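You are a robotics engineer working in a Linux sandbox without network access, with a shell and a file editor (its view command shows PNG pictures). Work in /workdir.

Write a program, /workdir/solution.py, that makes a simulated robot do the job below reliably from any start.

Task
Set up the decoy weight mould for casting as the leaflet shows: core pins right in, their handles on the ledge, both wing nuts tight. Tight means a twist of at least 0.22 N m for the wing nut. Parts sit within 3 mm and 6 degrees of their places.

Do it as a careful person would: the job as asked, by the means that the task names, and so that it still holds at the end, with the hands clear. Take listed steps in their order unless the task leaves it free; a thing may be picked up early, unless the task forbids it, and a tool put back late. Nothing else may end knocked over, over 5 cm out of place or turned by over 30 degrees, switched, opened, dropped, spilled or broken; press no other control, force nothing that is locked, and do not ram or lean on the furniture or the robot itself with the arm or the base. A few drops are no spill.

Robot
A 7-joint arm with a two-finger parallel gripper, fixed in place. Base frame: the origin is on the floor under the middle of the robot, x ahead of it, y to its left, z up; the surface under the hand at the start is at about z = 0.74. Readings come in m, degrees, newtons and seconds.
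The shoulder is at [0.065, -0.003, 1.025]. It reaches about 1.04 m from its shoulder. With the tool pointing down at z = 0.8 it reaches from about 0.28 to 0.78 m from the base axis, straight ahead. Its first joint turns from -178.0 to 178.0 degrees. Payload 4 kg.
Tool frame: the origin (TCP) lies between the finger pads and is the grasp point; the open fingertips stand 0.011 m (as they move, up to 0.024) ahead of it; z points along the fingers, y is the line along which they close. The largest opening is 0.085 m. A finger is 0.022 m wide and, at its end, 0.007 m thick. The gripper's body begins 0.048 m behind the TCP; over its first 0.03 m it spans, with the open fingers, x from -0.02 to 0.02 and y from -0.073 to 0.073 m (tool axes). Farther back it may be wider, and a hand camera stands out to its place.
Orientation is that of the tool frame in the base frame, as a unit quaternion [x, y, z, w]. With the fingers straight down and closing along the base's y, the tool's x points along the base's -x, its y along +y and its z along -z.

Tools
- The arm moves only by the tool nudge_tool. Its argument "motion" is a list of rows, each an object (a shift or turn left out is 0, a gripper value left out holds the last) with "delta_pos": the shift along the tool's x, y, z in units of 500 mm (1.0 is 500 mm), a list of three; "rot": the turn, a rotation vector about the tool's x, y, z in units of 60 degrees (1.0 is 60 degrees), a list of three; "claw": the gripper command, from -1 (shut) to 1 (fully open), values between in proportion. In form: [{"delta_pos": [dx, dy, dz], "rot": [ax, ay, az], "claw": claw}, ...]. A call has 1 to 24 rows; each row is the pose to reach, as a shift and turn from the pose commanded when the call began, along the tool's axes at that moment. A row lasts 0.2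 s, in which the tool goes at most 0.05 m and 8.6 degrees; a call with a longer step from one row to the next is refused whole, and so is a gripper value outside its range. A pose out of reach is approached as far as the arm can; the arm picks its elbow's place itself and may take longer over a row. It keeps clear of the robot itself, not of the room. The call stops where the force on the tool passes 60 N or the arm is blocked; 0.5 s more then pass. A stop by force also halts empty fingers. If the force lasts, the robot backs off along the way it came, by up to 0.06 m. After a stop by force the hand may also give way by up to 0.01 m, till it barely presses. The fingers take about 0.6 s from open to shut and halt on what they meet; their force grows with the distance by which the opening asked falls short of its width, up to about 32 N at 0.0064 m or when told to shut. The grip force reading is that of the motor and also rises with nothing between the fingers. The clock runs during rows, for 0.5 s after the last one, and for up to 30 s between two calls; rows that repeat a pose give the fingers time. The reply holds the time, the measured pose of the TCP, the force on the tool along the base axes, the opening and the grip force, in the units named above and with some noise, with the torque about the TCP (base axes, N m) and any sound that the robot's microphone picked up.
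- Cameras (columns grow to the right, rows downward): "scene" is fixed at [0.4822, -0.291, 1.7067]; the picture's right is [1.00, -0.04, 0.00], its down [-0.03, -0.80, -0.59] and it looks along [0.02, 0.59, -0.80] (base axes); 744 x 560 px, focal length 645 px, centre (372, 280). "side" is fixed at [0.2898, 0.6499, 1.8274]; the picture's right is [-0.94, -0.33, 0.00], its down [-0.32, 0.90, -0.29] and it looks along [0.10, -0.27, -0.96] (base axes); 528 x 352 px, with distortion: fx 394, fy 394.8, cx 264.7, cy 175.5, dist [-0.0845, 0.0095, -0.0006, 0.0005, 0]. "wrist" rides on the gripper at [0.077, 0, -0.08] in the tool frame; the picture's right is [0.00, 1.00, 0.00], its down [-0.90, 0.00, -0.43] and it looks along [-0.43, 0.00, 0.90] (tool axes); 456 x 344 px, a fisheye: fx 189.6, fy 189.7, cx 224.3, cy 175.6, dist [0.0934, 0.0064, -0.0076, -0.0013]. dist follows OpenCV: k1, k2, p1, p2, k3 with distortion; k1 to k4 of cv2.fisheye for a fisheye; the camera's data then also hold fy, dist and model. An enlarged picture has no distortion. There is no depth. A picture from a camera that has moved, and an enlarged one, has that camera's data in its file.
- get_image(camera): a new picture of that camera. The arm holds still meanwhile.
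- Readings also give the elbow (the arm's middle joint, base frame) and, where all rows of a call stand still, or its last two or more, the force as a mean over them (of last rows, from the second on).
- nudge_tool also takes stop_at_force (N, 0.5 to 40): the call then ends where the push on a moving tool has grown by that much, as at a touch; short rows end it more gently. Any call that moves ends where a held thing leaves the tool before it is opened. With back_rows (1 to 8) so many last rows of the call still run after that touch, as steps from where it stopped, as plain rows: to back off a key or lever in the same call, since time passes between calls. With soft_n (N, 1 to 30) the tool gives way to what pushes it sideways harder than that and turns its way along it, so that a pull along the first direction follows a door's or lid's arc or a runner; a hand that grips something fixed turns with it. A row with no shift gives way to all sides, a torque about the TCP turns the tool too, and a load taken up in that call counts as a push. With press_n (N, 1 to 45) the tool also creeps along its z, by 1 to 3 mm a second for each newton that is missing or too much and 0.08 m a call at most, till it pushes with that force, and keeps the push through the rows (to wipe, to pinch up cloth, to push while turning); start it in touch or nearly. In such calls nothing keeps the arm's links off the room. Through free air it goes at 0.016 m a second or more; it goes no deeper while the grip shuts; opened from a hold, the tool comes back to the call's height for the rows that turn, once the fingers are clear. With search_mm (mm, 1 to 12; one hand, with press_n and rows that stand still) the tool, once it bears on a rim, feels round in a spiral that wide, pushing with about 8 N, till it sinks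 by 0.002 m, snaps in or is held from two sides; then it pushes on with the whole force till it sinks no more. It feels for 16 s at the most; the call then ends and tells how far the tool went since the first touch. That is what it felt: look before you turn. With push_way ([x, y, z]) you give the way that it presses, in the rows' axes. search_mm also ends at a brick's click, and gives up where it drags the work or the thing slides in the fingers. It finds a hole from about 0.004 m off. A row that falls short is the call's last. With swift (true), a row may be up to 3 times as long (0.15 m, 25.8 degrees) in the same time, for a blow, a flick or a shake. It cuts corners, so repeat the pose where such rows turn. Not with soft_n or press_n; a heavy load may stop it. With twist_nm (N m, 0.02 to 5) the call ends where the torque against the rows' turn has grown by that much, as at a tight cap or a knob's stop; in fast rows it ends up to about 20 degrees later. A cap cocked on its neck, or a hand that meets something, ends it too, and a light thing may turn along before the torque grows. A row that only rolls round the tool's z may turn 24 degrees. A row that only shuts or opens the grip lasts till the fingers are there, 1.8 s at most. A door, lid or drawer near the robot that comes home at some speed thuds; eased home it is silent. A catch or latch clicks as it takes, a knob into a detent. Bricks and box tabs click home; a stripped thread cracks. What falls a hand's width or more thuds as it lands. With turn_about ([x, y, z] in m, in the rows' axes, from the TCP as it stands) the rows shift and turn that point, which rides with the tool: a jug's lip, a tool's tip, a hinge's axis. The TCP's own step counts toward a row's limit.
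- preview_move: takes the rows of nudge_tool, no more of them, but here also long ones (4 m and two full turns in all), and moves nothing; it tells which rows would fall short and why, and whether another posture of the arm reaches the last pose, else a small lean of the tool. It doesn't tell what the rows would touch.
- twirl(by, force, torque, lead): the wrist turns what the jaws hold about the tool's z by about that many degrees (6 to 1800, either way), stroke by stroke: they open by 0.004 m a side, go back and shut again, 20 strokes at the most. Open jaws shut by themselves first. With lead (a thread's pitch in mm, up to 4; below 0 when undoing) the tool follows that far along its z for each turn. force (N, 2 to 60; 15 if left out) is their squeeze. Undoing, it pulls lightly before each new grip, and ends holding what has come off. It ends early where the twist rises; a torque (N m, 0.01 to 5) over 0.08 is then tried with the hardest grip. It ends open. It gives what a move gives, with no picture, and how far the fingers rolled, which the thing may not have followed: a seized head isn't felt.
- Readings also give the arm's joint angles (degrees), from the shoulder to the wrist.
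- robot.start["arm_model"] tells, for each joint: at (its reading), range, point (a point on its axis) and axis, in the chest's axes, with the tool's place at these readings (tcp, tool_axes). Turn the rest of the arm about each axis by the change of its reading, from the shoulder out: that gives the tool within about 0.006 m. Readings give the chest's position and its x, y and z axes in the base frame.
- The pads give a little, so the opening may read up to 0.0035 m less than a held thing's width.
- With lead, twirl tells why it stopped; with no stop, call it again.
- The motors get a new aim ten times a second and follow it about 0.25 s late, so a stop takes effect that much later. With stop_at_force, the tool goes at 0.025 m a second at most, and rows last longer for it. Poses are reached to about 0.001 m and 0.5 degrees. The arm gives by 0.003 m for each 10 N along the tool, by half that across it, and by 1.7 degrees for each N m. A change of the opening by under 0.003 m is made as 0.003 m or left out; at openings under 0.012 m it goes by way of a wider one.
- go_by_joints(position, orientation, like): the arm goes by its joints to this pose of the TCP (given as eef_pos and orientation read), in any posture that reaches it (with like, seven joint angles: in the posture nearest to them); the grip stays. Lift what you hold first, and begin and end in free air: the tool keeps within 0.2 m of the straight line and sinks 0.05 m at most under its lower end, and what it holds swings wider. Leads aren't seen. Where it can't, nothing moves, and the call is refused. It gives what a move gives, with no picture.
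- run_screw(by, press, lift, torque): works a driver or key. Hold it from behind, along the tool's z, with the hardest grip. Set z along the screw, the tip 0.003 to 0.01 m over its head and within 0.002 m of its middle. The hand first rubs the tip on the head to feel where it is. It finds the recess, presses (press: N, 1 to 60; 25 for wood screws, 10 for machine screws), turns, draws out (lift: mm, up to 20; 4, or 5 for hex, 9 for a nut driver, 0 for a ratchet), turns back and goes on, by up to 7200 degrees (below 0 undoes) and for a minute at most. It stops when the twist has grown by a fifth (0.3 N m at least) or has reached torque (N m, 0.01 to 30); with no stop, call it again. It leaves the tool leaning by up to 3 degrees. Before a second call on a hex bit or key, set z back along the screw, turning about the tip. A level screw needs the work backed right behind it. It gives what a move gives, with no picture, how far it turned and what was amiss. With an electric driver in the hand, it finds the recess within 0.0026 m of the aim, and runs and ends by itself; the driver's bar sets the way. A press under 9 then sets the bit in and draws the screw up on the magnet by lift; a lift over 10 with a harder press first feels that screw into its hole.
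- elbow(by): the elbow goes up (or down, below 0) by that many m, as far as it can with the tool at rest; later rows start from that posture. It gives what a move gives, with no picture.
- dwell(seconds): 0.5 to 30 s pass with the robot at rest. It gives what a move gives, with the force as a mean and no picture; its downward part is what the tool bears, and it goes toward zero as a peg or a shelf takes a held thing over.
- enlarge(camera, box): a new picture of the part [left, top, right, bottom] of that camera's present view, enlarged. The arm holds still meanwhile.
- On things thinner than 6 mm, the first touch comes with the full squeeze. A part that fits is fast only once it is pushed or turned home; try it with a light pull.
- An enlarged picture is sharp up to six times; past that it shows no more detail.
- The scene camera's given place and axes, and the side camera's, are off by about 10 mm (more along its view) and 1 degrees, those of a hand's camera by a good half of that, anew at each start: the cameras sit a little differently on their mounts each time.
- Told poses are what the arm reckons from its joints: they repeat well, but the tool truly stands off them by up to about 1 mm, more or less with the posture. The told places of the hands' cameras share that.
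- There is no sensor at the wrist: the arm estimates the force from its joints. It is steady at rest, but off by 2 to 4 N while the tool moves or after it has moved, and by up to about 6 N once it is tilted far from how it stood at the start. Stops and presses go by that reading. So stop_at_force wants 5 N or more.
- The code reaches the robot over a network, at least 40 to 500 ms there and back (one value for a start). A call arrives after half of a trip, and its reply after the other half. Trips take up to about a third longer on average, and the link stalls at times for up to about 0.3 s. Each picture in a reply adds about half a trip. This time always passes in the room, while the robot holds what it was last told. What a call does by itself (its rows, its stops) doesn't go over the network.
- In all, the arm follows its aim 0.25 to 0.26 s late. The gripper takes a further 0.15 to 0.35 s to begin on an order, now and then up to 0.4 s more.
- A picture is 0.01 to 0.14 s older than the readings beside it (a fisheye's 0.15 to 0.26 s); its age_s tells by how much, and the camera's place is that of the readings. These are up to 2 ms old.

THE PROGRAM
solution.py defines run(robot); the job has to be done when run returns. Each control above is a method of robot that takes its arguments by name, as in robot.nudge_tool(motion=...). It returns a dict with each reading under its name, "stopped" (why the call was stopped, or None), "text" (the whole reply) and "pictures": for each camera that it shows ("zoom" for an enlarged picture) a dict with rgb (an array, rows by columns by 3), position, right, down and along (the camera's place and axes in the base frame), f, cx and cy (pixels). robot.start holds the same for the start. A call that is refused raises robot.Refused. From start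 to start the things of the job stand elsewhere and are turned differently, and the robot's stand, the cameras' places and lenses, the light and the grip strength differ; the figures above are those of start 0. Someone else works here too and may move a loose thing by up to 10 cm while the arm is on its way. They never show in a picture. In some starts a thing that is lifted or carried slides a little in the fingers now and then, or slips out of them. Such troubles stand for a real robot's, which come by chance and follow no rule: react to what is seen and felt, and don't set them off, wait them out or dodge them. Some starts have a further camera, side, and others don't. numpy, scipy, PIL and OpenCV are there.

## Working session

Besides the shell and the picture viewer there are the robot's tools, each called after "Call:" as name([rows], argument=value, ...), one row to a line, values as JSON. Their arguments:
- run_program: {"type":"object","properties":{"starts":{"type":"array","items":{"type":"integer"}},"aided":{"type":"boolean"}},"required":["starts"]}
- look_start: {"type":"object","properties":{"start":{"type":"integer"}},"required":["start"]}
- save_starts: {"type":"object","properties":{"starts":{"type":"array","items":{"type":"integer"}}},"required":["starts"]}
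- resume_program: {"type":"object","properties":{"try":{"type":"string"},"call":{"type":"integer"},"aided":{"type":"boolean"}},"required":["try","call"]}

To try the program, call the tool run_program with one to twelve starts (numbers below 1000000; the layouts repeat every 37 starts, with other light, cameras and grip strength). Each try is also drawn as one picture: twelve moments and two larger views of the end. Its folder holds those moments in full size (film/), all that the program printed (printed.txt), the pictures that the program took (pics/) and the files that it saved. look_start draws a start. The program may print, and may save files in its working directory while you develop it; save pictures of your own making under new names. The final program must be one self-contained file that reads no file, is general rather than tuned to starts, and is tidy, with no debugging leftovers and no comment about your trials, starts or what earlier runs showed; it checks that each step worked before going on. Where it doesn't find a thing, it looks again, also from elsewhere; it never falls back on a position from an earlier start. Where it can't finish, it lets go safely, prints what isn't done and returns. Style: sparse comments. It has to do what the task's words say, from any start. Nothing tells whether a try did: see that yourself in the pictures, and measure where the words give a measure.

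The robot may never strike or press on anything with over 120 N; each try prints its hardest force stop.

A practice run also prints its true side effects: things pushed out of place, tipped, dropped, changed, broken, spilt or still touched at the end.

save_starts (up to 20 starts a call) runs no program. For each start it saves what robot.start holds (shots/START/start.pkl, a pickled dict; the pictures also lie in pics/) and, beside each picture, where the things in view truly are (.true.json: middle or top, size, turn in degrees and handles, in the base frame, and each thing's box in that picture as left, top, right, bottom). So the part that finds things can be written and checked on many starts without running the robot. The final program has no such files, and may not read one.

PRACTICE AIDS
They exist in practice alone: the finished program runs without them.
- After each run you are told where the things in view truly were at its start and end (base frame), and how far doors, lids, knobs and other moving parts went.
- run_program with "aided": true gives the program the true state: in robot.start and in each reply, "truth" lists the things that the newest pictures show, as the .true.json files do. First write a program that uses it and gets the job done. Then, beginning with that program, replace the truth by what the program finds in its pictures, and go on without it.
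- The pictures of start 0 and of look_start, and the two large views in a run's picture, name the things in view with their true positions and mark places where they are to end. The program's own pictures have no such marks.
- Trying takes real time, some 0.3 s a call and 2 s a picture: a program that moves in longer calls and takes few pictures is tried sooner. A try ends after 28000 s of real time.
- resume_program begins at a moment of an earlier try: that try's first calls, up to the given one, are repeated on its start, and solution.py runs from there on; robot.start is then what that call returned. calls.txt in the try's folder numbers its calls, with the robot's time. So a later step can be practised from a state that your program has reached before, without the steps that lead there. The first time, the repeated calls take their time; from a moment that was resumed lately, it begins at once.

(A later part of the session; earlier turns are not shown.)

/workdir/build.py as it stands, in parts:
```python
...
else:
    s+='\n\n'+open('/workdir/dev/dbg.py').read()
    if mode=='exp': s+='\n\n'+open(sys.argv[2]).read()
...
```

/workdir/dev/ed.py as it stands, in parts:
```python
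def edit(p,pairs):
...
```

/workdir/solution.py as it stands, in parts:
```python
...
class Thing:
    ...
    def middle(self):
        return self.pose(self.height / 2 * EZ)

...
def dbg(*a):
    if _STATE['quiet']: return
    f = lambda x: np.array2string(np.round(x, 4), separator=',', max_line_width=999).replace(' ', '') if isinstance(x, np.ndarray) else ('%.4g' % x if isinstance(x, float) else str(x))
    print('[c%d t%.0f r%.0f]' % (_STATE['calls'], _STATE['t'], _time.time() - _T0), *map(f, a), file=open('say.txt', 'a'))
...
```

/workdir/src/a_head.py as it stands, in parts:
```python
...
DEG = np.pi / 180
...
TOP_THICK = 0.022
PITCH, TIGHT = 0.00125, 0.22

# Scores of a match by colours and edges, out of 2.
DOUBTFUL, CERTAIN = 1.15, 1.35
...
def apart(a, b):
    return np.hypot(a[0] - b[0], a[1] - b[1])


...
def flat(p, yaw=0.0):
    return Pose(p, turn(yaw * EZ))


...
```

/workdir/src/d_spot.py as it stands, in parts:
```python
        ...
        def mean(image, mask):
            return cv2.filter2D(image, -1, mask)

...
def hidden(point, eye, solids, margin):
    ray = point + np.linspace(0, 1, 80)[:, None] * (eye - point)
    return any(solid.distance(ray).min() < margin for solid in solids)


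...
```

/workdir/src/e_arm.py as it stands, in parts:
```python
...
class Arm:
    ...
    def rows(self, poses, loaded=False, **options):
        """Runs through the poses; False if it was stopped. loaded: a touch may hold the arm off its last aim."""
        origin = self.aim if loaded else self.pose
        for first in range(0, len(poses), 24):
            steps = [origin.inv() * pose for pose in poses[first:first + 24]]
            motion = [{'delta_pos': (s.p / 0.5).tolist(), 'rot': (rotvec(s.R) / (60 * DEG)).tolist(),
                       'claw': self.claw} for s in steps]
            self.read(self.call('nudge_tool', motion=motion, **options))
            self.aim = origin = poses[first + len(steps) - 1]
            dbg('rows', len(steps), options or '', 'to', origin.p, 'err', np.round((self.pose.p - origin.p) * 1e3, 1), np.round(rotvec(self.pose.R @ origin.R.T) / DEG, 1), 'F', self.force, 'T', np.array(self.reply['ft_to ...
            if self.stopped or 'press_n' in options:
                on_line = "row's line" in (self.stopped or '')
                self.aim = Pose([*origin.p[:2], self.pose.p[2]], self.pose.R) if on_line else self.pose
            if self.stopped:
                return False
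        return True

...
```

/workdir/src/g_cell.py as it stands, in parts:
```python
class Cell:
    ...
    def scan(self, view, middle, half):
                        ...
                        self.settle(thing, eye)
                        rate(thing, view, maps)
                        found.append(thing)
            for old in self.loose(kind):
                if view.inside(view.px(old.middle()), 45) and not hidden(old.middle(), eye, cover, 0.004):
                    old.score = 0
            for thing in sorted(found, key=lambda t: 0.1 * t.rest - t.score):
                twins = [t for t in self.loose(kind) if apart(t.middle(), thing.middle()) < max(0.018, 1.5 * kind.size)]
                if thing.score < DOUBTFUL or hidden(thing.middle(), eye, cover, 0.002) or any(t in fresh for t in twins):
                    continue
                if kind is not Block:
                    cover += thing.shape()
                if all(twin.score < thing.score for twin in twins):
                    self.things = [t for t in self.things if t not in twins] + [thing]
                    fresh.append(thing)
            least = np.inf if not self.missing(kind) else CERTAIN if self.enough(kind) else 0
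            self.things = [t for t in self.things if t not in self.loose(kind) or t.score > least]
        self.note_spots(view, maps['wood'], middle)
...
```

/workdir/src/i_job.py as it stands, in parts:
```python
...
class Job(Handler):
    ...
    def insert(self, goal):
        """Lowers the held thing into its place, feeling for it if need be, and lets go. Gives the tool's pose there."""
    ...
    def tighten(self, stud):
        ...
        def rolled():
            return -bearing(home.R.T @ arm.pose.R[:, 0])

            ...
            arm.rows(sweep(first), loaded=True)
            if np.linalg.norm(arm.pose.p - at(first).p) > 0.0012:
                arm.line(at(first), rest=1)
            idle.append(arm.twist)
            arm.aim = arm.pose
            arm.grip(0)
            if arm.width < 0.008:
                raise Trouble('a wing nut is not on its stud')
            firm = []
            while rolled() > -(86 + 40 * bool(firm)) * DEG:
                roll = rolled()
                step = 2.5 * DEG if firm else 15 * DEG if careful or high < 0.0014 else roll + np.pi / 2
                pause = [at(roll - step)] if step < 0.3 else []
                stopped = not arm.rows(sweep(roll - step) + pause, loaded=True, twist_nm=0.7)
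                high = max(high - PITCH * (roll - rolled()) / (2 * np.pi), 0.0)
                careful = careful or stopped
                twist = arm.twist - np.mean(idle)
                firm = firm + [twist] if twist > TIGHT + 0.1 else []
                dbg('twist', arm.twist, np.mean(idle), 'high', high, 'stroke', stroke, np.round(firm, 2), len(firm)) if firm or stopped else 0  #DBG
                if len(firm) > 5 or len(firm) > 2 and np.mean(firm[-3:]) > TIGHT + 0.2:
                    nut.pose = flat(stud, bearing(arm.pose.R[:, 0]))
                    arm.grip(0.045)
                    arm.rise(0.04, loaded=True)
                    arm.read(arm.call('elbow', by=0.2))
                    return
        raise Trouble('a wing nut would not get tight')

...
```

```bash
cd /workdir && cp -r src /tmp/src_bak6 && cat > /tmp/e1.py <<'EOF'
import sys; sys.path.insert(0,'/workdir/dev')
from ed import edit
edit('e_arm.py',[("""on_line = "row's line" in (self.stopped or '')
""","""on_line = "row's line" in (self.stopped or '') and apart(origin.p, self.pose.p) < 0.005
""")])
edit('i_job.py',[
("""            firm = []
            while rolled() > -(86 + 40 * bool(firm)) * DEG:
""","""            twists, firm = [0.0], False
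            while rolled() > -(126 if firm else 86) * DEG:
"""),
(("                twist = arm.twist - np.mean(idle)\n","                    nut.pose = flat(stud"),
"""                twists.append(arm.twist - np.mean(idle))
                firm = max(twists[-2:]) > FIRM
                dbg('twist', arm.twist, np.mean(idle), 'high', high, 'stroke', stroke, np.round(twists[-6:], 2), 3) if firm or stopped else 0  #DBG
                if min(twists[-6:]) > FIRM or min(twists[-3:]) > FIRM and np.mean(twists[-3:]) > FIRM + 0.1:
"""),
])
edit('a_head.py',[("PITCH, TIGHT = 0.00125, 0.22\n","PITCH = 0.00125\n\n# The twist of a tight nut, 0.22 N m, plus the noise of a reading.\nFIRM = 0.22 + 0.1\n")])
edit('g_cell.py',[("""                if thing.score < DOUBTFUL or hidden(thing.middle(), eye, cover, 0.002) or any(t in fresh for t in twins):
""","""                if thing.score < DOUBTFUL or set(twins) & set(fresh) or hidden(thing.middle(), eye, cover, 0.002):
""")])
EOF
python3 /tmp/e1.py && grep -n TIGHT src/*.py; python3 build.py final && awk 'length>120{print FILENAME": "FNR}' solution.py; grep -nE "dbg|_STATE|_tick|_truth|open\(|self.last" solution.py; wc solution.py; python3 -m pyflakes solution.py 2>&1 | head; cat src/b_view.py src/d_spot.py src/f_room.py | grep -v '#DBG'
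```

```text
 1876 11431 91815 solution.py
python3.13: No module named pyflakes
class View:
    """An undistorted picture; fix corrects the camera's told pose."""

    def __init__(self, picture, fix=None):
        self.rgb = np.ascontiguousarray(picture['rgb'][..., :3], np.uint8)
        self.f = picture['f']
        self.c = np.array([picture['cx'], picture['cy']]) - 0.5
        self.p0 = np.array(picture['position'], float)
        self.R0 = Rotation.from_matrix(np.array([picture[k] for k in ('right', 'down', 'along')]).T).as_matrix()
        self.tool = Pose(self.p0, self.R0) * Pose(CAM_AT, CAM_AXES).inv()
        self.edges = cv2.GaussianBlur(16 * np.sqrt(self.rgb.astype(np.float32) + 4), (0, 0), 0.8)
        self.correct(np.zeros(6) if fix is None else fix)

    def correct(self, fix):
        self.fix = fix
        self.cam = Pose(self.p0, self.R0) * Pose(fix[:3], turn(fix[3:6]))

    def px(self, points):
        q = self.cam.local(points)
        return q[..., :2] / np.maximum(q[..., 2:], 1e-3) * self.f + self.c

    def ray(self, uv):
        return np.insert((np.asarray(uv) - self.c) / self.f, 2, 1, axis=-1) @ self.cam.R.T

    def hit(self, uv, z):
        d = self.ray(uv)
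        return self.cam.p + d * (z - self.cam.p[2]) / np.minimum(d[..., 2:], -0.05)

    def inside(self, uv, margin=0):
        return ((uv >= margin) & (uv <= np.array(self.rgb.shape[1::-1]) - 1 - margin)).all(-1)

    def sample(self, image, uv):
        uv = np.clip(uv, -9999, 9999).astype(np.float32)
        grid = uv if uv.ndim == 3 else uv[:, None]
        out = cv2.remap(image, grid, None, cv2.INTER_LINEAR, borderMode=cv2.BORDER_REPLICATE)
        return out if uv.ndim == 3 else out[:, 0]

    def covered(self, solids, margin):
        """The pixels that the solids cover, each grown by the margin."""
        mask = np.zeros(self.rgb.shape[:2], np.uint8)
        for solid in solids:
            corners = np.clip(self.px(solid.corners(margin)), -20000, 20000).astype(np.int32)
            cv2.fillConvexPoly(mask, cv2.convexHull(corners), 1)
        return mask > 0

    def seek(self, uv, normal, span):
        """Offset along each normal to the strongest nearby edge, and its strength."""
        t = np.arange(-span - 1, span + 1.01, 0.5)
        profile = self.sample(self.edges, uv[:, None] + t[None, :, None] * normal[:, None])
        slope = np.linalg.norm(profile[:, 2:] - profile[:, :-2], axis=2)
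        t = t[1:-1]
        i = np.argmax((slope * np.exp(-0.5 * (t / span) ** 2))[:, 1:-1], 1) + 1
        a, b, c = (slope[np.arange(len(i)), i + k] for k in (-1, 0, 1))
        offset = t[i] + 0.5 * np.clip(0.5 * (a - c) / np.minimum(a - 2 * b + c, -1e-6), -1, 1)
        return offset, b * (self.inside(uv, 2) & (b >= a) & (b >= c))


class Plan:
    """A view as seen from straight above, true for things at the middle's height."""

    def __init__(self, view, middle, half, step):
        n = int(half / step)
        self.step, self.corner = step, np.array(middle) - [n * step, n * step, 0]
        x, y = np.meshgrid(np.arange(2 * n + 1), np.arange(2 * n + 1))
        self.view, self.uv = view, view.px(self.point(x, y))
        self.seen = view.inside(self.uv)

    def point(self, column, row):
        return self.corner + self.step * np.stack([column, row, 0 * row], -1)

    def of(self, image):
        return self.view.sample(image, self.uv)


# An outline is an array of rows: a point on an edge, then the edge's direction.
def arc(centre, r, n=32, start=0.0, end=2 * np.pi, ry=None):
    a = start + (np.arange(n) + 0.5) / n * (end - start)
    ry = r if ry is None else ry
    return np.c_[centre + np.c_[r * np.cos(a), ry * np.sin(a), 0 * a], -r * np.sin(a), ry * np.cos(a), 0 * a]


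def segment(a, b, n=12):
    a, b = np.array(a, float), np.array(b, float)
    return np.c_[a + np.outer((np.arange(n) + 0.5) / n, b - a), np.tile(b - a, (n, 1))]


def placed(outline, pose):
    return np.c_[pose(outline[:, :3]), outline[:, 3:] @ pose.R.T]


def traced(view, outline):
    uv = view.px(outline[:, :3])
    along = view.px(outline[:, :3] + 1e-3 * outline[:, 3:]) - uv
    along /= np.linalg.norm(along, axis=1, keepdims=True) + 1e-12
    return uv, np.c_[along[:, 1], -along[:, 0]]


def fit_edges(views, outlines, sigma, spans=(8, 6, 4, 3, 2, 2), start=None):
    """Finds x so that outlines(x), one per view, lie on edges. Gives x and the share that does."""
    sigma = np.array(sigma, float)
    x = np.zeros(len(sigma)) if start is None else np.array(start, float)
    free = np.nonzero(sigma)[0]
    for span in spans:
        traces = [traced(v, o) for v, o in zip(views, outlines(x))]
        found = [v.seek(uv, normal, span) for v, (uv, normal) in zip(views, traces)]
        visible = np.concatenate([v.inside(uv, 2) for v, (uv, _) in zip(views, traces)])
        uv, normal = (np.vstack(a) for a in zip(*traces))
        offset, strength = (np.concatenate(a) for a in zip(*found))
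        J = np.zeros((len(uv), len(free)))
        for column, i in enumerate(free):
            moved = np.vstack([v.px(o[:, :3]) for v, o in zip(views, outlines(x + 1e-5 * np.eye(len(x))[i]))])
            J[:, column] = ((moved - uv) * normal).sum(1) * sigma[i] / 1e-5
        trust, rest = np.clip(strength / 4 - 0.75, 0, 1), offset
        for k in range(6):
            w = trust / (1 + (rest / max(0.5, 0.5 * span * 0.7 ** k)) ** 2) ** 2
            step = np.linalg.solve(J.T @ (J * w[:, None]) + np.eye(len(free)),
                                   J.T @ (w * offset) - x[free] / sigma[free])
            rest = offset - J @ step
        x[free] += step * sigma[free]
    outlines(x)
    return x, float((trust * (np.abs(rest) < 1.2)).sum() / max(visible.sum(), 0.3 * len(visible)))


def fit_pose(views, outline, pose, sigma, spans=(8, 6, 4, 3, 2, 2)):
    """outline(eye) gives a thing's edges, in its own frame, as seen from the point eye."""
    shapes = [outline(pose.local(v.cam.p)) for v in views]
    x, share = fit_edges(views, lambda x: [placed(s, pose.nudged(x)) for s in shapes], sigma, spans)
    return pose.nudged(x), share


def slide(view, outline, span):
    """The shift in pixels, up to span each way, that lays an outline best on edges."""
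    uv, normal = traced(view, outline)
    gx, gy = (cv2.Sobel(view.edges, -1, *d, scale=0.125) for d in ((1, 0), (0, 1)))
    votes = np.zeros((2 * span + 1, 2 * span + 1), np.float32)
    for centre, (nx, ny) in zip(uv[view.inside(uv)], normal[view.inside(uv)]):
        a, b = (cv2.getRectSubPix(g[..., 1].copy(), votes.shape, tuple(centre)) for g in (gx, gy))
        votes += np.minimum(np.abs(a * nx + b * ny), 8)
    return np.array(cv2.minMaxLoc(cv2.GaussianBlur(votes, (0, 0), 1.5))[3]) - span


def snap(view, outline, pose, sigma, reach):
    """Like fit_pose, for a thing that may be as far as reach (m) from the pose, at the same height."""
    edges = placed(outline(pose.local(view.cam.p)), pose)
    if not len(edges):
        return pose, 0.0
    middle = edges[:, :3].mean(0)
    shift = slide(view, edges, int(reach * view.f / np.linalg.norm(middle - view.cam.p)) + 2)
    return fit_pose([view], outline, pose.shifted(view.hit(view.px(middle) + shift, middle[2]) - middle), sigma)
def tones(view):
    """Log brightness and two log colour ratios of a view."""
    r, g, b = cv2.split(np.log(cv2.GaussianBlur(view.rgb.astype(np.float32), (0, 0), 0.7) + 8))
    return cv2.merge([(r + g) / 2, r - g, g - b])


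def rectangle(size, step, yaw, x0, x1, y0, y1):
    x, y = np.meshgrid(*[(np.arange(size) - size // 2) * step] * 2)
    u, v = x * np.cos(yaw) + y * np.sin(yaw), y * np.cos(yaw) - x * np.sin(yaw)
    inner = np.minimum(np.minimum(u - x0, x1 - u), np.minimum(v - y0, y1 - v))
    return np.clip(inner / step + 0.5, 0, 1).astype(np.float32)


def spot_base(view, middle, half, step, yaws):
    """Best match of a bright bar on a dark plate on wood: score and the mould's pose."""
    plan = Plan(view, middle, half, step)
    tone = plan.of(tones(view))
    light, warm = tone[..., 0], tone[..., 1] + tone[..., 2]
    size, best = 2 * int(0.17 / step) + 1, (-np.inf, None)
    for yaw in yaws:
        bar = rectangle(size, step, yaw, -0.105, 0.105, -0.026, 0.026)
        plate = rectangle(size, step, yaw, -0.13, 0.13, -0.072, 0.041)
        around = rectangle(size, step, yaw, -0.145, 0.145, -0.087, 0.056)
        bar, plate, around = (m / m.sum() for m in (bar, plate - bar, around - plate))

        def mean(image, mask):
            return cv2.filter2D(image, -1, mask)

        score = np.minimum(mean(light, bar - plate), mean(light, around - plate) + 0.2)
        score = np.minimum(score, np.minimum(mean(warm, around - plate), mean(warm, around - bar))) + 0.3 * score
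        score[mean(plan.seen.astype(np.float32), plate) < 0.8] = -9
        _, top, _, (column, row) = cv2.minMaxLoc(score)
        if top > best[0]:
            best = top, flat(plan.point(column, row), yaw)
    return best


def pads_outline(width):
    tip, edges = fingertip(width), []
    for s in (-1, 1):
        y0, y1, z0, z1 = s * (width / 2 + 0.0015), s * (width / 2 + 0.00657), tip - 0.03755, tip - 0.0035
        edges += [segment([0.011, y, z0 + 0.001], [0.011, y, z1 - 0.001], 16) for y in (y0, y1)]
        edges += [segment([0.011, y0, z], [0.011, y1, z], 8)[1:-1] for z in (z0, z1)]
    return np.vstack(edges)


def spot_leaflet(view, mould):
    """The pose of the middle of the leaflet's foot, from its white margin."""
    tone = tones(view)
    white = cv2.GaussianBlur(np.clip(tone[..., 0] - tone[..., 1] - np.abs(tone[..., 2]), 4, 6), (0, 0), 1)

    def rim(inset):
        low, high = inset / 0.297 * Leaflet.slant, 0.7 * Leaflet.slant
        x = (Leaflet.half - inset) * EX
        return np.vstack([segment(low - x, low + x, 16), segment(low - x, high - x, 7), segment(low + x, high + x, 7)])

    x, y = np.meshgrid(np.arange(-0.3, 0.3, 0.008), np.arange(0.06, 0.42, 0.006))
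    feet = mould(np.c_[x.ravel(), y.ravel(), np.full(x.size, -FACE)])
    best = -np.inf, None
    for yaw in bearing(mould.R[:, 0]) + np.arange(-45, 46, 2) * DEG:
        inner, outer = (view.sample(white, view.px(feet[:, None] + flat([0, 0, 0], yaw)(rim(d)[:, :3])))
                        for d in (0.008, -0.008))
        score = np.minimum(inner - outer, 0.8).mean(1)
        if score.max() > best[0]:
            best = score.max(), flat(feet[score.argmax()], yaw)
    pose, _ = fit_pose([view], lambda eye: rim(0), best[1], [0.01, 0.01, 0, 0, 0, 0.03], (5, 4, 3, 2))
    return best[0], pose


def colours(view, grey):
    """How much each pixel has of each colour, from 0 to 1. grey is the tone of bare metal."""
    light, red, yellow = cv2.split(tones(view) - grey)
    wood = (np.abs(red - 0.27) < 0.08) & (np.abs(yellow - 0.44) < 0.1)
    light -= np.percentile(light[wood], 40) if wood.sum() > 100 else np.median(light)

    def over(value, limit, width):
        return np.clip((value - limit) / width + 0.5, 0, 1)

    tint = np.abs(red) + np.abs(yellow)
    maps = {'grey': over(-tint, -0.22, 0.2) * over(light, -1.3, 0.3),
            'steel': over(-tint, -0.42, 0.25) * over(light, -0.7, 0.3),
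            'red': over(red, 0.62, 0.2) * over(0.55 * red - yellow, 0, 0.2),
            'copper': over(red, 0.43, 0.12) * over(yellow - 0.5 * red, 0, 0.2),
            'brass': over(yellow + 0.6 * np.clip(light, -1, 0.5) - red, 0.45, 0.14) * over(-red, -0.4, 0.1),
            'pale': over(0.3 * light - red, -0.18, 0.08) * over(yellow, 0.22, 0.1) * over(-yellow, -0.55, 0.1),
            'wood': (over(-np.abs(red - 0.26), -0.14, 0.05) * over(-np.abs(yellow - 0.5), -0.22, 0.05)
                     * over(light, -0.9, 0.2))}
    return {**maps, **{'-' + name: 1 - image for name, image in maps.items()}}


def changed(view, before, level):
    """The pixels that differ from an earlier view, taken from about the same place, of things near that level."""
    pixels = np.moveaxis(np.indices(view.rgb.shape[:2])[::-1], 0, -1)
    now, then = tones(view)[..., 0], before.sample(tones(before)[..., 0], before.px(view.hit(pixels, level)))
    then += np.median(now - then)
    around = np.ones((3, 3), np.uint8)
    return (now > cv2.dilate(then, around) + 0.18) | (now < cv2.erode(then, around) - 0.18)


def marked(view, maps, marks, pose, shifts, least=0.45):
    """The shifts of the pose at which the marks have their colours, and how well they do."""
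    worst, total = np.ones(len(shifts)), np.zeros(len(shifts))
    for colour, points in marks:
        if not len(shifts):
            break
        uv = view.px(shifts[:, None] + pose(points[:, :3]))
        seen = view.inside(uv)
        share = (view.sample(maps[colour], uv) * seen).sum(1) / np.maximum(seen.sum(1), 0.6 * len(points))
        good = share >= least
        shifts, worst, total = shifts[good], np.minimum(worst, share)[good], (total + share)[good]
    return shifts, (worst + total / len(marks)) / 2


def spot(view, maps, kind, index, level, middle, half):
    """Things of a kind that, by their colours, lie in that way and at that level."""
    rest, period, marks = kind.rests[index]
    x, y = np.meshgrid(*[np.arange(-half, half, 0.003 if kind.size > 0.05 else 0.0012)] * 2)
    grid = np.c_[x.ravel() + middle[0], y.ravel() + middle[1], np.full(x.size, level)]
    colour, points = marks[0]
    centre = rest(points[:, :3].mean(0))
    blur = int(np.clip(1.4 * kind.size * view.f / np.linalg.norm(view.cam.p - middle), 6, 40))
    near = cv2.blur(maps[colour], (blur, blur))
    uv = view.px(grid + centre[2] * EZ)
    seen = view.inside(uv, 4)
    column, row = uv[seen].astype(int).T
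    places = grid[seen][near[row, column] > 0.15]
    found = []
    for yaw in np.arange(0, max(period, 1), 3 if kind in (Top, Block, Core) else 12) * DEG:
        pose = flat([0, 0, 0], yaw) * rest.shifted(-centre * [1, 1, 0])
        shifts, scores = marked(view, maps, marks, pose, places[::len(places) // 6000 + 1])
        found += [(score, *shift, yaw) for shift, score in zip(shifts, scores)]
    found, things = np.array(found).reshape(-1, 5), []
    while len(found) and len(things) < 10:
        best = found[found[:, 0].argmax()]
        close = np.hypot(*(found[:, 1:3] - best[1:3]).T) < max(1.3 * kind.size, 0.017)
        ties = found[close & (found[:, 0] > best[0] - 0.02)]
        turns = wrap(ties[:, 4] - best[4], max(period, 1) * DEG)
        pose = flat(ties[:, 1:4].mean(0), best[4] + turns[np.abs(turns) < 0.5].mean())
        things.append(kind(pose * rest.shifted(-centre * [1, 1, 0]), index, best[0]))
        found = found[~close]
    return things


def hidden(point, eye, solids, margin):
    ray = point + np.linspace(0, 1, 80)[:, None] * (eye - point)
    return any(solid.distance(ray).min() < margin for solid in solids)


def overlay(thing, view, image):
    """Lays the thing's silhouette on the patch of its colour. Gives that pose and how alike they are."""
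    middle, best = thing.middle(), (0.0, thing.pose)
    centre, scale = view.px(middle), view.f / np.linalg.norm(view.cam.p - middle)
    half, span = int(0.026 * scale), int(0.011 * scale)

    def crop(array, half):
        return cv2.warpAffine(np.float32(array), np.c_[np.eye(2), half - centre], (2 * half + 1,) * 2)

    image = cv2.GaussianBlur(crop(image, half + span), (0, 0), 0.0005 * scale) + 1e-3
    for yaw in np.arange(0, thing.rests[thing.rest].period, 6) * DEG:
        pose = flat(middle, yaw) * thing.pose.shifted(-middle)
        # The flanks of steel mirror the bench.
        shape, around = (crop(view.covered([solid.at(pose) for solid in thing.solids], margin), half)
                         for margin in (-0.001 * (thing.colour == 'steel'), 0.004))
        alike = cv2.matchTemplate(image, shape, cv2.TM_CCORR_NORMED, mask=around)
        _, score, _, shift = cv2.minMaxLoc(np.nan_to_num(alike, posinf=0))
        if score > best[0]:
            best = score, pose.shifted(view.hit(centre + shift - span, middle[2]) - middle)
    return best[1], best[0]


def rate(thing, view, maps):
    """Lays the thing on the view's edges and scores it by edges and colours."""
    _, period, marks = thing.rests[thing.rest]
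    sigma = [0.002, 0.002, 0, 0, 0, 0.06 if period else 0]
    pose, alike = overlay(thing, view, maps[thing.colour]) if thing.round and thing.rest else (thing.pose, 0)
    if isinstance(thing, Pin) and thing.rest:
        # Its streaks of light drown its edges.
        fits = [(pose, max(5 * (alike - 0.82), 0))]
    else:
        fits = [snap(view, thing.outline, pose, sigma, 0.003), fit_pose([view], thing.outline, pose, sigma, (3, 2, 2))]
    scores = [marked(view, maps, marks, pose, np.zeros((1, 3)), 0)[1][0] + share for pose, share in fits]
    thing.score, (thing.pose, thing.share) = max(scores), fits[np.argmax(scores)]
def hand_balls(width):
    """Spheres (x, y, z, radius) that fill the hand at this opening."""
    tip, y = fingertip(width), width / 2
    balls = [(0, 0, -0.075, 0.027), (-0.038, 0, -0.125, 0.024), (0.08, 0, -0.095, 0.027), (0, 0, -HAND, 0.06)]
    balls += [(0, 0, z, 0.04) for z in (-0.11, -0.15, -0.19, -0.24)]
    for s in (-1, 1):
        balls += [(x, s * (y + 0.0033), tip - z, 0.0033) for x in (-0.0078, 0, 0.0078) for z in (0.0033, 0.009)]
        balls += [(x, s * (y + 0.006), tip - z, 0.006) for x in (-0.006, 0, 0.006) for z in (0.015, 0.025, 0.035)]
        balls += [(x, s * (y + 0.018), tip - 0.052, 0.014) for x in (-0.006, 0.006)]
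        balls += [(0, s * 0.052, -0.065, 0.021), (0.058, s * 0.025, -0.16, 0.028)]
    return np.array(balls)


def fingers(tool, width):
    """The fingers as solids, for what they hide."""
    tip, y = fingertip(width), width / 2
    return [part.at(tool) for s in PAIR for part in (box(0.0115, 0.004, tip - 0.04, tip, (0, s * (y + 0.0035))),
                                                     box(0.0115, 0.007, tip - 0.04, tip - 0.01, (0, s * (y + 0.007))),
                                                     box(0.02, 0.018, -0.07, tip - 0.037, (0, s * (y + 0.016))))]


def clearance(poses, balls, solids, floor=-1.0):
    """The least gap, at each pose, between the spheres and the solids or the floor."""
    points = np.stack([pose(balls[:, :3]) for pose in poses])
    gap = points[..., 2] - floor
    for solid in solids:
        gap = np.minimum(gap, solid.distance(points))
    return (gap - balls[:, 3]).min(1)


def within_reach(pose):
    """The pose, moved towards or away from the robot just as far as the arm needs."""
    out = wrist_of(pose) - SHOULDER
    r = np.hypot(*out[:2])
    limits = np.sqrt(np.maximum(np.array([0.265, REACH + 0.002]) ** 2 - out[2] ** 2, 0.18 ** 2))
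    return pose.shifted((np.clip(r, *limits) - r) * heading(bearing(out)))


def gap_between(a, b):
    """How far the hand and what it holds go, at the most, from pose a to pose b."""
    return max(np.linalg.norm(b.p - a.p), 0.1 * angle_between(a, b))


def spaced(poses, step):
    """Poses along the same way, but evenly spread: a step or 8 degrees apart at the most."""
    cost = np.cumsum([0] + [max(gap_between(a, b) / step, angle_between(a, b) / (8 * DEG), 1e-6)
                            for a, b in zip(poses, poses[1:])])
    marks = np.interp(np.linspace(0, cost[-1], int(cost[-1]) + 2), cost, np.arange(len(poses)))
    return [between(poses[int(t)], poses[int(t) + 1], t % 1) for t in marks.clip(0, len(poses) - 1.000001)]


def route(start, goal, roll, bow):
    """Poses from the start to the goal, round the robot and with an inward bow."""
    (lean0, _), (lean1, roll1) = attitude(start), attitude(goal)
    a, b = start.p - SHOULDER, goal.p - SHOULDER
    yaw0 = bearing(wrist_of(start) - SHOULDER) + roll
    yaw1 = yaw0 + roll1 - roll + wrap(bearing(wrist_of(goal) - SHOULDER) - bearing(wrist_of(start) - SHOULDER))

    def across(t):
        r = np.hypot(*a[:2]) * (1 - t) + np.hypot(*b[:2]) * t - bow * np.sqrt(4 * t * (1 - t))
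        p = SHOULDER + r * heading(bearing(a) + t * wrap(bearing(b) - bearing(a))) + (a[2] + t * (b[2] - a[2])) * EZ
        return within_reach(Pose(p, downward(yaw0 + t * (yaw1 - yaw0), lean0 + t * (lean1 - lean0))))

    return spaced([across(t) for t in np.linspace(0, 1, 41)], 0.01)


def lifted(poses, balls, solids, margin, ends):
    """How much each pose must rise for a way between the ends' heights that keeps the margin and is nowhere steep."""
    along = np.cumsum([0] + [gap_between(a, b) for a, b in zip(poses, poses[1:])])
    rise, close = np.zeros(len(poses)), np.arange(len(poses))
    rise[[0, -1]] = np.maximum(ends - np.array([poses[0].p[2], poses[-1].p[2]]), 0)
    for step in [0.006] * 10 + [0.02] * 5 + [0.2]:
        close = close[clearance([poses[i].shifted(rise[i] * EZ) for i in close], balls, solids) < margin[close]]
        if not len(close):
            break
        rise[close] += step
    return (rise - np.abs(along - along[:, None])).max(1)
```

Call:
run_program(starts=[149,151,161,166,156,148], aided=false)

```text
start 149: the program ran to its end; ended at 1044 s after 461 calls; force stops 0; side effects: none; picture: runs/028_start149/film.png
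truly, at the start (base frame, m): guide pin middle [0.396, 0.608, 0.756], turned 163.0 degrees; guide pin middle [0.533, 0.508, 0.756], turned 131.0 degrees; core pin middle [0.177, 0.576, 0.748], turned 118.0 degrees; pouring cup middle [0.28, 0.388, 0.755], turned 141.0 degrees; core pin middle [0.217, 0.433, 0.748], turned -25.0 degrees; pouring cup middle [0.63, 0.389, 0.755], turned 67.0 degrees; core pin middle [0.328, 0.427, 0.748], turned 39.0 degrees; pouring cup middle [0.349, 0.752, 0.755], turned 15.0 degrees; core pin middle [0.39, 0.265, 0.748], turned 64.0 degrees; pouring cup middle [0.511, 0.187, 0.755], turned 74.0 degrees; mould top middle [0.816, 0.112, 0.751], turned 121.0 degrees; brass collar middle [0.8, 0.328, 0.744], turned 65.0 degrees; brass collar middle [0.614, 0.141, 0.744], turned 52.0 degrees; wing nut middle [0.62, 0.073, 0.75], turned -134.0 degrees; wing nut middle [0.575, 0.101, 0.75], turned -75.0 degrees; pin block middle [0.389, 0.53, 0.746], turned -45.0 degrees
truly, at the end (base frame, m): guide pin middle [0.613, 0.259, 0.766], turned 148.0 degrees; core pin middle [0.595, 0.272, 0.766], turned -45.0 degrees; pouring cup middle [0.584, 0.308, 0.794], turned 50.0 degrees; core pin middle [0.571, 0.295, 0.766], turned -46.0 degrees; pouring cup middle [0.539, 0.352, 0.794], turned 51.0 degrees; core pin middle [0.549, 0.318, 0.766], turned -45.0 degrees; pouring cup middle [0.607, 0.285, 0.794], turned -99.0 degrees; core pin middle [0.527, 0.341, 0.766], turned -46.0 degrees; pouring cup middle [0.562, 0.33, 0.794], turned 39.0 degrees; mould top middle [0.573, 0.319, 0.777], turned 135.0 degrees; brass collar middle [0.638, 0.254, 0.792], turned 48.0 degrees; brass collar middle [0.508, 0.383, 0.792], turned 96.0 degrees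; wing nut middle [0.638, 0.253, 0.806], turned -60.0 degrees; wing nut middle [0.508, 0.383, 0.806], turned 121.0 degrees; decoy weight mould leaflet middle [0.865, 0.381, 0.873], turned -12.0 degrees; pin block middle [0.389, 0.53, 0.746], turned -45.0 degrees
The mould is set up.

start 151: the program ran to its end; ended at 894 s after 466 calls; force stops 0; side effects: none; picture: runs/028_start151/film.png
truly, at the start (base frame, m): guide pin middle [0.334, 0.509, 0.76], turned -50.0 degrees; guide pin middle [0.398, 0.432, 0.76], turned -50.0 degrees; core pin middle [0.193, 0.461, 0.748], turned 103.0 degrees; pouring cup middle [0.189, 0.581, 0.755], turned -173.0 degrees; core pin middle [0.266, 0.431, 0.748], turned -35.0 degrees; pouring cup middle [0.507, 0.632, 0.755], turned -115.0 degrees; core pin middle [0.281, 0.374, 0.748], turned -38.0 degrees; pouring cup middle [0.63, 0.389, 0.755], turned -73.0 degrees; core pin middle [0.332, 0.32, 0.748], turned 1.0 degrees; pouring cup middle [0.424, 0.589, 0.755], turned -75.0 degrees; mould top middle [0.861, 0.062, 0.751], turned -133.0 degrees; brass collar middle [0.507, 0.218, 0.744], turned -21.0 degrees; brass collar middle [0.391, 0.219, 0.744], turned -60.0 degrees; wing nut middle [0.618, 0.106, 0.75], turned -155.0 degrees; wing nut middle [0.678, 0.053, 0.75], turned 170.0 degrees
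truly, at the end (base frame, m): guide pin middle [0.613, 0.259, 0.766], turned -79.0 degrees; core pin middle [0.572, 0.294, 0.766], turned -45.0 degrees; pouring cup middle [0.608, 0.284, 0.794], turned 82.0 degrees; core pin middle [0.594, 0.271, 0.766], turned -45.0 degrees; pouring cup middle [0.585, 0.307, 0.794], turned 155.0 degrees; core pin middle [0.55, 0.317, 0.766], turned -45.0 degrees; pouring cup middle [0.539, 0.352, 0.794], turned -88.0 degrees; core pin middle [0.527, 0.34, 0.766], turned -45.0 degrees; pouring cup middle [0.562, 0.33, 0.794], turned -165.0 degrees; mould top middle [0.574, 0.318, 0.777], turned 135.0 degrees; brass collar middle [0.508, 0.383, 0.792], turned -5.0 degrees; brass collar middle [0.638, 0.254, 0.792], turned -60.0 degrees; wing nut middle [0.508, 0.383, 0.806], turned -61.0 degrees; wing nut middle [0.638, 0.253, 0.806], turned -48.0 degrees; pin block middle [0.383, 0.484, 0.746], turned -50.0 degrees; decoy weight mould leaflet middle [0.8, 0.524, 0.873], turned -47.0 degrees
The mould is set up.

start 161: the program ran to its end; ended at 357 s after 203 calls; force stops 0; side effects: none; picture: runs/028_start161/film.png
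truly, at the start (base frame, m): guide pin middle [0.38, 0.537, 0.76], turned -34.0 degrees; guide pin middle [0.463, 0.481, 0.76], turned -34.0 degrees; core pin middle [0.276, 0.511, 0.748], turned 63.0 degrees; pouring cup middle [0.576, 0.464, 0.755], turned 18.0 degrees; core pin middle [0.3, 0.406, 0.748], turned -20.0 degrees; pouring cup middle [0.535, 0.576, 0.755], turned 179.0 degrees; core pin middle [0.364, 0.383, 0.748], turned -38.0 degrees; pouring cup middle [0.526, 0.231, 0.755], turned -47.0 degrees; core pin middle [0.421, 0.264, 0.748], turned -13.0 degrees; pouring cup middle [0.489, 0.301, 0.755], turned -42.0 degrees; mould top middle [0.954, 0.085, 0.751], turned -56.0 degrees; brass collar middle [0.74, 0.164, 0.744], turned 66.0 degrees; brass collar middle [0.628, 0.159, 0.744], turned 174.0 degrees; wing nut middle [0.587, 0.129, 0.75], turned 156.0 degrees; wing nut middle [0.727, 0.054, 0.75], turned -89.0 degrees; pin block middle [0.433, 0.527, 0.746], turned -34.0 degrees
truly, at the end (base frame, m): core pin middle [0.665, 0.272, 0.766], turned -45.0 degrees; pouring cup middle [0.576, 0.464, 0.755], turned 18.0 degrees; core pin middle [0.642, 0.295, 0.766], turned -46.0 degrees; pouring cup middle [0.535, 0.576, 0.755], turned 179.0 degrees; core pin middle [0.62, 0.317, 0.766], turned -45.0 degrees; pouring cup middle [0.526, 0.231, 0.755], turned -47.0 degrees; core pin middle [0.597, 0.341, 0.766], turned -46.0 degrees; pouring cup middle [0.489, 0.301, 0.755], turned -42.0 degrees; mould top middle [0.954, 0.085, 0.751], turned -56.0 degrees; brass collar middle [0.74, 0.164, 0.744], turned 66.0 degrees; brass collar middle [0.628, 0.159, 0.744], turned 174.0 degrees; wing nut middle [0.587, 0.129, 0.75], turned 156.0 degrees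; wing nut middle [0.727, 0.054, 0.75], turned -89.0 degrees; decoy weight mould leaflet middle [0.834, 0.481, 0.873], turned -26.0 degrees
Stopped, as the mould top is out of reach. Not fitted: mould top, brass collar, brass collar, wing nut, wing nut, pouring cup, pouring cup, pouring cup, pouring cup.

start 166: the program ran to its end; ended at 886 s after 462 calls; force stops 0; side effects: none; picture: runs/028_start166/film.png
truly, at the start (base frame, m): guide pin middle [0.507, 0.211, 0.76], turned -75.0 degrees; guide pin middle [0.412, -0.11, 0.756], turned 116.0 degrees; core pin middle [0.392, 0.337, 0.748], turned 46.0 degrees; pouring cup middle [0.388, 0.221, 0.755], turned -153.0 degrees; core pin middle [0.411, 0.153, 0.748], turned -90.0 degrees; pouring cup middle [0.562, 0.331, 0.755], turned 53.0 degrees; core pin middle [0.399, 0.107, 0.748], turned -86.0 degrees; pouring cup middle [0.578, -0.18, 0.755], turned -47.0 degrees; core pin middle [0.313, -0.038, 0.748], turned 173.0 degrees; pouring cup middle [0.318, 0.273, 0.755], turned -4.0 degrees; mould top middle [0.611, -0.463, 0.751], turned 79.0 degrees; brass collar middle [0.51, -0.428, 0.744], turned 48.0 degrees; brass collar middle [0.413, -0.331, 0.744], turned 32.0 degrees; wing nut middle [0.333, -0.257, 0.75], turned 66.0 degrees; wing nut middle [0.39, -0.438, 0.75], turned -102.0 degrees; pin block middle [0.541, 0.168, 0.746], turned -75.0 degrees
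truly, at the end (base frame, m): guide pin middle [0.516, -0.2, 0.766], turned -135.0 degrees; core pin middle [0.513, -0.178, 0.766], turned -89.0 degrees; pouring cup middle [0.53, -0.113, 0.794], turned 102.0 degrees; core pin middle [0.512, -0.146, 0.766], turned -90.0 degrees; pouring cup middle [0.531, -0.178, 0.794], turned -51.0 degrees; core pin middle [0.513, -0.114, 0.766], turned -91.0 degrees; pouring cup middle [0.53, -0.082, 0.794], turned -62.0 degrees; core pin middle [0.513, -0.082, 0.766], turned -90.0 degrees; pouring cup middle [0.53, -0.146, 0.794], turned -124.0 degrees; mould top middle [0.53, -0.13, 0.777], turned 90.0 degrees; brass collar middle [0.53, -0.222, 0.792], turned 63.0 degrees; brass collar middle [0.53, -0.037, 0.792], turned 77.0 degrees; wing nut middle [0.53, -0.038, 0.806], turned -117.0 degrees; wing nut middle [0.53, -0.222, 0.806], turned 57.0 degrees; decoy weight mould leaflet middle [0.771, -0.019, 0.873], turned -81.0 degrees; pin block middle [0.541, 0.168, 0.746], turned -75.0 degrees
The mould is set up.

start 156: the program ran to its end; ended at 1141 s after 522 calls; force stops 0; side effects: none; picture: runs/028_start156/film.png
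truly, at the start (base frame, m): guide pin middle [0.369, 0.521, 0.76], turned -65.0 degrees; guide pin middle [0.662, 0.328, 0.756], turned -177.0 degrees; core pin middle [0.279, 0.412, 0.748], turned 97.0 degrees; pouring cup middle [0.506, 0.168, 0.755], turned -47.0 degrees; core pin middle [0.32, 0.339, 0.748], turned -56.0 degrees; pouring cup middle [0.511, 0.437, 0.751], turned -63.0 degrees; core pin middle [0.352, 0.298, 0.748], turned -42.0 degrees; pouring cup middle [0.417, 0.205, 0.755], turned 119.0 degrees; core pin middle [0.392, 0.266, 0.748], turned -42.0 degrees; pouring cup middle [0.621, 0.438, 0.755], turned -161.0 degrees; mould top middle [0.964, 0.046, 0.751], turned -91.0 degrees; brass collar middle [0.764, 0.066, 0.744], turned 146.0 degrees; brass collar middle [0.761, 0.293, 0.744], turned 22.0 degrees; wing nut middle [0.742, 0.014, 0.75], turned -120.0 degrees; wing nut middle [0.751, -0.136, 0.75], turned -52.0 degrees; pin block middle [0.41, 0.485, 0.746], turned -65.0 degrees
truly, at the end (base frame, m): guide pin middle [0.683, 0.188, 0.766], turned -108.0 degrees; core pin middle [0.666, 0.202, 0.766], turned -45.0 degrees; pouring cup middle [0.61, 0.282, 0.794], turned -39.0 degrees; core pin middle [0.643, 0.224, 0.766], turned -46.0 degrees; pouring cup middle [0.678, 0.214, 0.794], turned -164.0 degrees; core pin middle [0.62, 0.246, 0.766], turned -45.0 degrees; pouring cup middle [0.655, 0.237, 0.794], turned 59.0 degrees; core pin middle [0.598, 0.27, 0.766], turned -46.0 degrees; pouring cup middle [0.633, 0.26, 0.794], turned 126.0 degrees; mould top middle [0.644, 0.248, 0.777], turned 135.0 degrees; brass collar middle [0.709, 0.183, 0.792], turned 161.0 degrees; brass collar middle [0.579, 0.314, 0.792], turned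 21.0 degrees; wing nut middle [0.578, 0.313, 0.806], turned -68.0 degrees; wing nut middle [0.708, 0.183, 0.806], turned 100.0 degrees; decoy weight mould leaflet middle [0.855, 0.451, 0.873], turned -49.0 degrees; pin block middle [0.41, 0.485, 0.746], turned -65.0 degrees
The mould is set up.

start 148: the program ran to its end; ended at 1213 s after 628 calls; force stops 0; side effects: none; picture: runs/028_start148/film.png
truly, at the start (base frame, m): guide pin middle [0.295, 0.581, 0.76], turned -44.0 degrees; guide pin middle [0.367, 0.511, 0.76], turned -44.0 degrees; core pin middle [0.169, 0.59, 0.748], turned 38.0 degrees; pouring cup middle [0.463, 0.556, 0.755], turned 3.0 degrees; core pin middle [0.227, 0.51, 0.748], turned 173.0 degrees; pouring cup middle [0.526, 0.652, 0.755], turned -75.0 degrees; core pin middle [0.27, 0.417, 0.748], turned 137.0 degrees; pouring cup middle [0.605, 0.422, 0.755], turned -33.0 degrees; core pin middle [0.312, 0.344, 0.748], turned -45.0 degrees; pouring cup middle [0.363, 0.697, 0.755], turned -158.0 degrees; mould top middle [0.839, 0.154, 0.751], turned 109.0 degrees; brass collar middle [0.66, 0.397, 0.744], turned -163.0 degrees; brass collar middle [0.557, 0.098, 0.744], turned -126.0 degrees; wing nut middle [0.583, 0.164, 0.75], turned -171.0 degrees; wing nut middle [0.645, 0.014, 0.75], turned 89.0 degrees; pin block middle [0.347, 0.562, 0.746], turned -44.0 degrees
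truly, at the end (base frame, m): guide pin middle [0.577, 0.294, 0.766], turned -87.0 degrees; core pin middle [0.536, 0.33, 0.766], turned -45.0 degrees; pouring cup middle [0.525, 0.366, 0.794], turned -72.0 degrees; core pin middle [0.559, 0.307, 0.766], turned -45.0 degrees; pouring cup middle [0.548, 0.343, 0.794], turned -145.0 degrees; core pin middle [0.513, 0.352, 0.766], turned -45.0 degrees; pouring cup middle [0.503, 0.388, 0.794], turned -63.0 degrees; core pin middle [0.491, 0.375, 0.766], turned -45.0 degrees; pouring cup middle [0.571, 0.32, 0.794], turned 114.0 degrees; mould top middle [0.537, 0.354, 0.777], turned 135.0 degrees; brass collar middle [0.473, 0.418, 0.792], turned -149.0 degrees; brass collar middle [0.602, 0.29, 0.792], turned -111.0 degrees; wing nut middle [0.472, 0.419, 0.806], turned -54.0 degrees; wing nut middle [0.602, 0.289, 0.806], turned 113.0 degrees; decoy weight mould leaflet middle [0.768, 0.507, 0.873], turned -49.0 degrees; pin block middle [0.347, 0.562, 0.746], turned -44.0 degrees
The mould is set up.
```

```bash
cd /workdir && cp solution.py /tmp/final_v1.py && ls runs/028_start161 | head; tail -12 runs/028_start161/calls.txt | cut -c1-200; ls runs/028_start161/pics | tail -8; cat dev/t_draw.py; cat dev/st.py; cat dev/resume.py; cat dev/dbg.py
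```

```text
calls.txt
film
film.png
pics
printed.txt
solution.py
192 342.8 s enlarge
193 346.9 s nudge_tool
194 347.2 s enlarge
195 347.5 s enlarge
196 348.0 s enlarge
197 348.5 s enlarge
198 348.9 s enlarge
199 349.4 s enlarge
200 349.9 s enlarge
201 353.1 s nudge_tool
202 353.4 s enlarge
203 356.3 s nudge_tool
232_zoom.json
232_zoom.png
233_zoom.json
233_zoom.png
234_zoom.json
234_zoom.png
237_zoom.json
237_zoom.png
from fake import *
import time
class Stop(Exception): pass
ims=[]
for i in range(20):
    c=fake(i,Job)
    c.things=[t for t in c.things if not isinstance(t,(Pin,Core))]
    if not c.loose(Top): continue
    t=c.loose(Top)[0]; M=c.base.pose; goals=[M*flat([0,0,0],a*DEG) for a in (0,180)]
    out=[]; t0=time.time(); track=[]
    for k in range(4):
        plan=c.plan(t,goals,.046,0,Top.most_lean)
        if plan: out.append('lean %.0f strain %.3f/%.3f'%(np.linalg.norm(attitude(plan[0])[0])/DEG,strain(plan[0]),strain(plan[2]*t.pose.inv()*plan[0]))); break
        got={}
        def close_in(*a):
            import inspect; f=inspect.currentframe().f_back.f_locals; got.update(f); return False
        c.close_in=close_in; c.arm=None
        b,way=c.draw_nearer(t,None)
        if b: out.append('blocker '+b.name); c.things.remove(b); continue
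        out.append('%s n%d lean %.0f>%.0f'%('hook' if got['hooked'] else 'grip',len(got['poses']),*[np.linalg.norm(attitude(got['tools'][j])[0])/DEG for j in (0,-1)]))
        track+=list(got['poses'][::4])+[got['poses'][-1]]; t.pose=got['poses'][-1]
    print(i,out,'%.1fs'%(time.time()-t0))
    if track: ims.append((i,draw(c,track)))
mont.mont([a[1][150:650,200:] for a in ims],'/workdir/m1.png',4,400,labels=[str(a[0]) for a in ims])
from fake import *
def state(r,call):
    d=pickle.load(open(f'{rundir(r)}/s{call:03d}.pkl','rb')); return sol._restore(Job,None,d)
import sys,glob,base64,zlib,subprocess
a=sys.argv[1].split(':'); d=glob.glob(f'/workdir/runs/{int(a[0]):03d}_start{a[1]}')[0]
blob=base64.b64encode(zlib.compress(open(f'{d}/s{int(sys.argv[2]):03d}.pkl','rb').read())).decode()
body=open(sys.argv[3]).read() if len(sys.argv)>3 else "def run(robot):\n    _load(robot).finish()\n"
open('/tmp/exp.py','w').write(f"def _load(robot,cls=None):\n    import zlib,base64\n    return _restore(cls or globals().get('Job') or Handler,robot,_pk.loads(zlib.decompress(base64.b64decode('{blob}'))))\n"+body)
subprocess.run(['python3','/workdir/build.py','exp','/tmp/exp.py']); print(d.split('/')[-1])
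import pickle as _pk, time as _time
_T0 = _time.time()
_STATE = dict(n=0, calls=0, t=0, quiet=False)
def dbg(*a):
    if _STATE['quiet']: return
    f = lambda x: np.array2string(np.round(x, 4), separator=',', max_line_width=999).replace(' ', '') if isinstance(x, np.ndarray) else ('%.4g' % x if isinstance(x, float) else str(x))
    print('[c%d t%.0f r%.0f]' % (_STATE['calls'], _STATE['t'], _time.time() - _T0), *map(f, a), file=open('say.txt', 'a'))
def dbg_view(v, tag='', **k):
    _STATE['n'] += 1
    v.n = _STATE['n']
    ok, jpg = cv2.imencode('.png', v.rgb)
    _pk.dump(dict(png=jpg, f=v.f, c=v.c, p0=v.p0, R0=v.R0, fix=v.fix, tag=tag, calls=_STATE['calls'], **k), open('v%03d.pkl' % v.n, 'wb'))
def _err(cell, t):
    T = [u for u in (cell.arm.robot.start.get('truth') or []) if u['name'] == t.name]
    m = t.pose([0, .0275, .008]) if isinstance(t, Core) else t.middle()
    if not T: return np.round(m, 3).tolist()
    return np.round(min((m - u['centre'] for u in T), key=np.linalg.norm) * 1e3, 1).tolist()
def _truth(cell, t):
    """True pose of the nearest same-named thing, relative to the believed one."""
    T = [u for u in (cell.arm.last.get('truth') or []) if u['name'] == t.name]
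    m = t.pose([0, .0275, .008]) if isinstance(t, Core) else t.middle()
    if not T: return ''
    u = min(T, key=lambda u: np.linalg.norm(m - u['centre']))
    return 'truth', np.round((u['centre'] - m) * 1e3, 1).tolist(), u['yaw'], u['tilt']
def dbg_mark(v, edges):
    _pk.dump(edges, open('e%03d.pkl' % v.n, 'wb'))
def _pack(o):
    if isinstance(o, Pose): return ('Pose', o.p, o.R)
    if isinstance(o, Stray): return None
    if isinstance(o, Thing): return ('Thing', id(o), type(o).__name__, {k: _pack(v) for k, v in o.__dict__.items()})
    if isinstance(o, type): return ('Kind', o.__name__)
    if isinstance(o, tuple): return ('Tuple', tuple(_pack(x) for x in o))
    if isinstance(o, list): return [_pack(x) for x in o]
    if isinstance(o, dict): return {_pack(k): _pack(v) for k, v in o.items()}
    if isinstance(o, View): return ('View', cv2.imencode('.png', o.rgb)[1], o.f, o.c, o.p0, o.R0, o.fix)
    if isinstance(o, np.random.Generator): return None
    return o
def _unpack(o, memo):
    if isinstance(o, tuple) and len(o) and isinstance(o[0], str) and o[0] == 'View':
        return View(dict(rgb=cv2.imdecode(o[1], 1), f=o[2], cx=o[3][0] + .5, cy=o[3][1] + .5, position=o[4], right=o[5][:, 0], down=o[5][:, 1], along=o[5][:, 2]), o[6])
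    if isinstance(o, tuple) and len(o) and isinstance(o[0], str) and o[0] == 'Pose': return Pose(o[1], o[2])
    if isinstance(o, tuple) and len(o) and isinstance(o[0], str) and o[0] == 'Thing':
        if o[1] not in memo:
            t = memo[o[1]] = object.__new__(globals()[o[2]]); t.__dict__.update({k: _unpack(v, memo) for k, v in o[3].items()})
        return memo[o[1]]
    if isinstance(o, tuple) and len(o) and isinstance(o[0], str) and o[0] == 'Kind': return globals()[o[1]]
    if isinstance(o, tuple) and len(o) and isinstance(o[0], str) and o[0] == 'Tuple': return tuple(_unpack(x, memo) for x in o[1])
    if isinstance(o, list): return [_unpack(x, memo) for x in o]
    if isinstance(o, dict): return {_unpack(k, memo): _unpack(v, memo) for k, v in o.items()}
    return o
def dbg_state(c):
    a = c.arm
    lens = {k: v for k, v in a.lens.items() if k != 'rgb'}
    d = dict(cell=_pack({k: v for k, v in c.__dict__.items() if k != 'arm'}), shape=a.lens['rgb'].shape, n=_STATE['n'], calls=_STATE['calls'],
             arm=_pack(dict({k: v for k, v in a.__dict__.items() if k not in ('robot', 'reply', 'last', 'lens')}, lens=lens, offsets=a.offsets[-9:],
                            reply={k: v for k, v in a.reply.items() if k not in ('pictures', 'truth')})))
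    _pk.dump(d, open('s%03d.pkl' % _STATE['calls'], 'wb'))
def _restore(cls, robot, d):
    c = object.__new__(cls); memo = {}
    c.lost = c.before = None; c.most_strain = STRAIN; c.setbacks = 0
    c.__dict__.update(_unpack(d['cell'], memo)); c.dice = np.random.default_rng(0)
    if 'hold' in c.__dict__: c.inside = c.__dict__.pop('hold')
    a = c.arm = object.__new__(Arm); a.__dict__.update(_unpack(d['arm'], memo)); a.robot = robot
    a.lens['rgb'] = np.zeros(d['shape'], np.uint8); a.last = {}
    _STATE['n'] = d['n']; _STATE['calls'] = d['calls']
    return c
def _tick():
    _STATE['calls'] += 1; _STATE['own'] = _STATE.get('own', 0) + 1
    if _STATE['own'] > _STATE.get('budget', 800): raise SystemError('debug budget used up')
```

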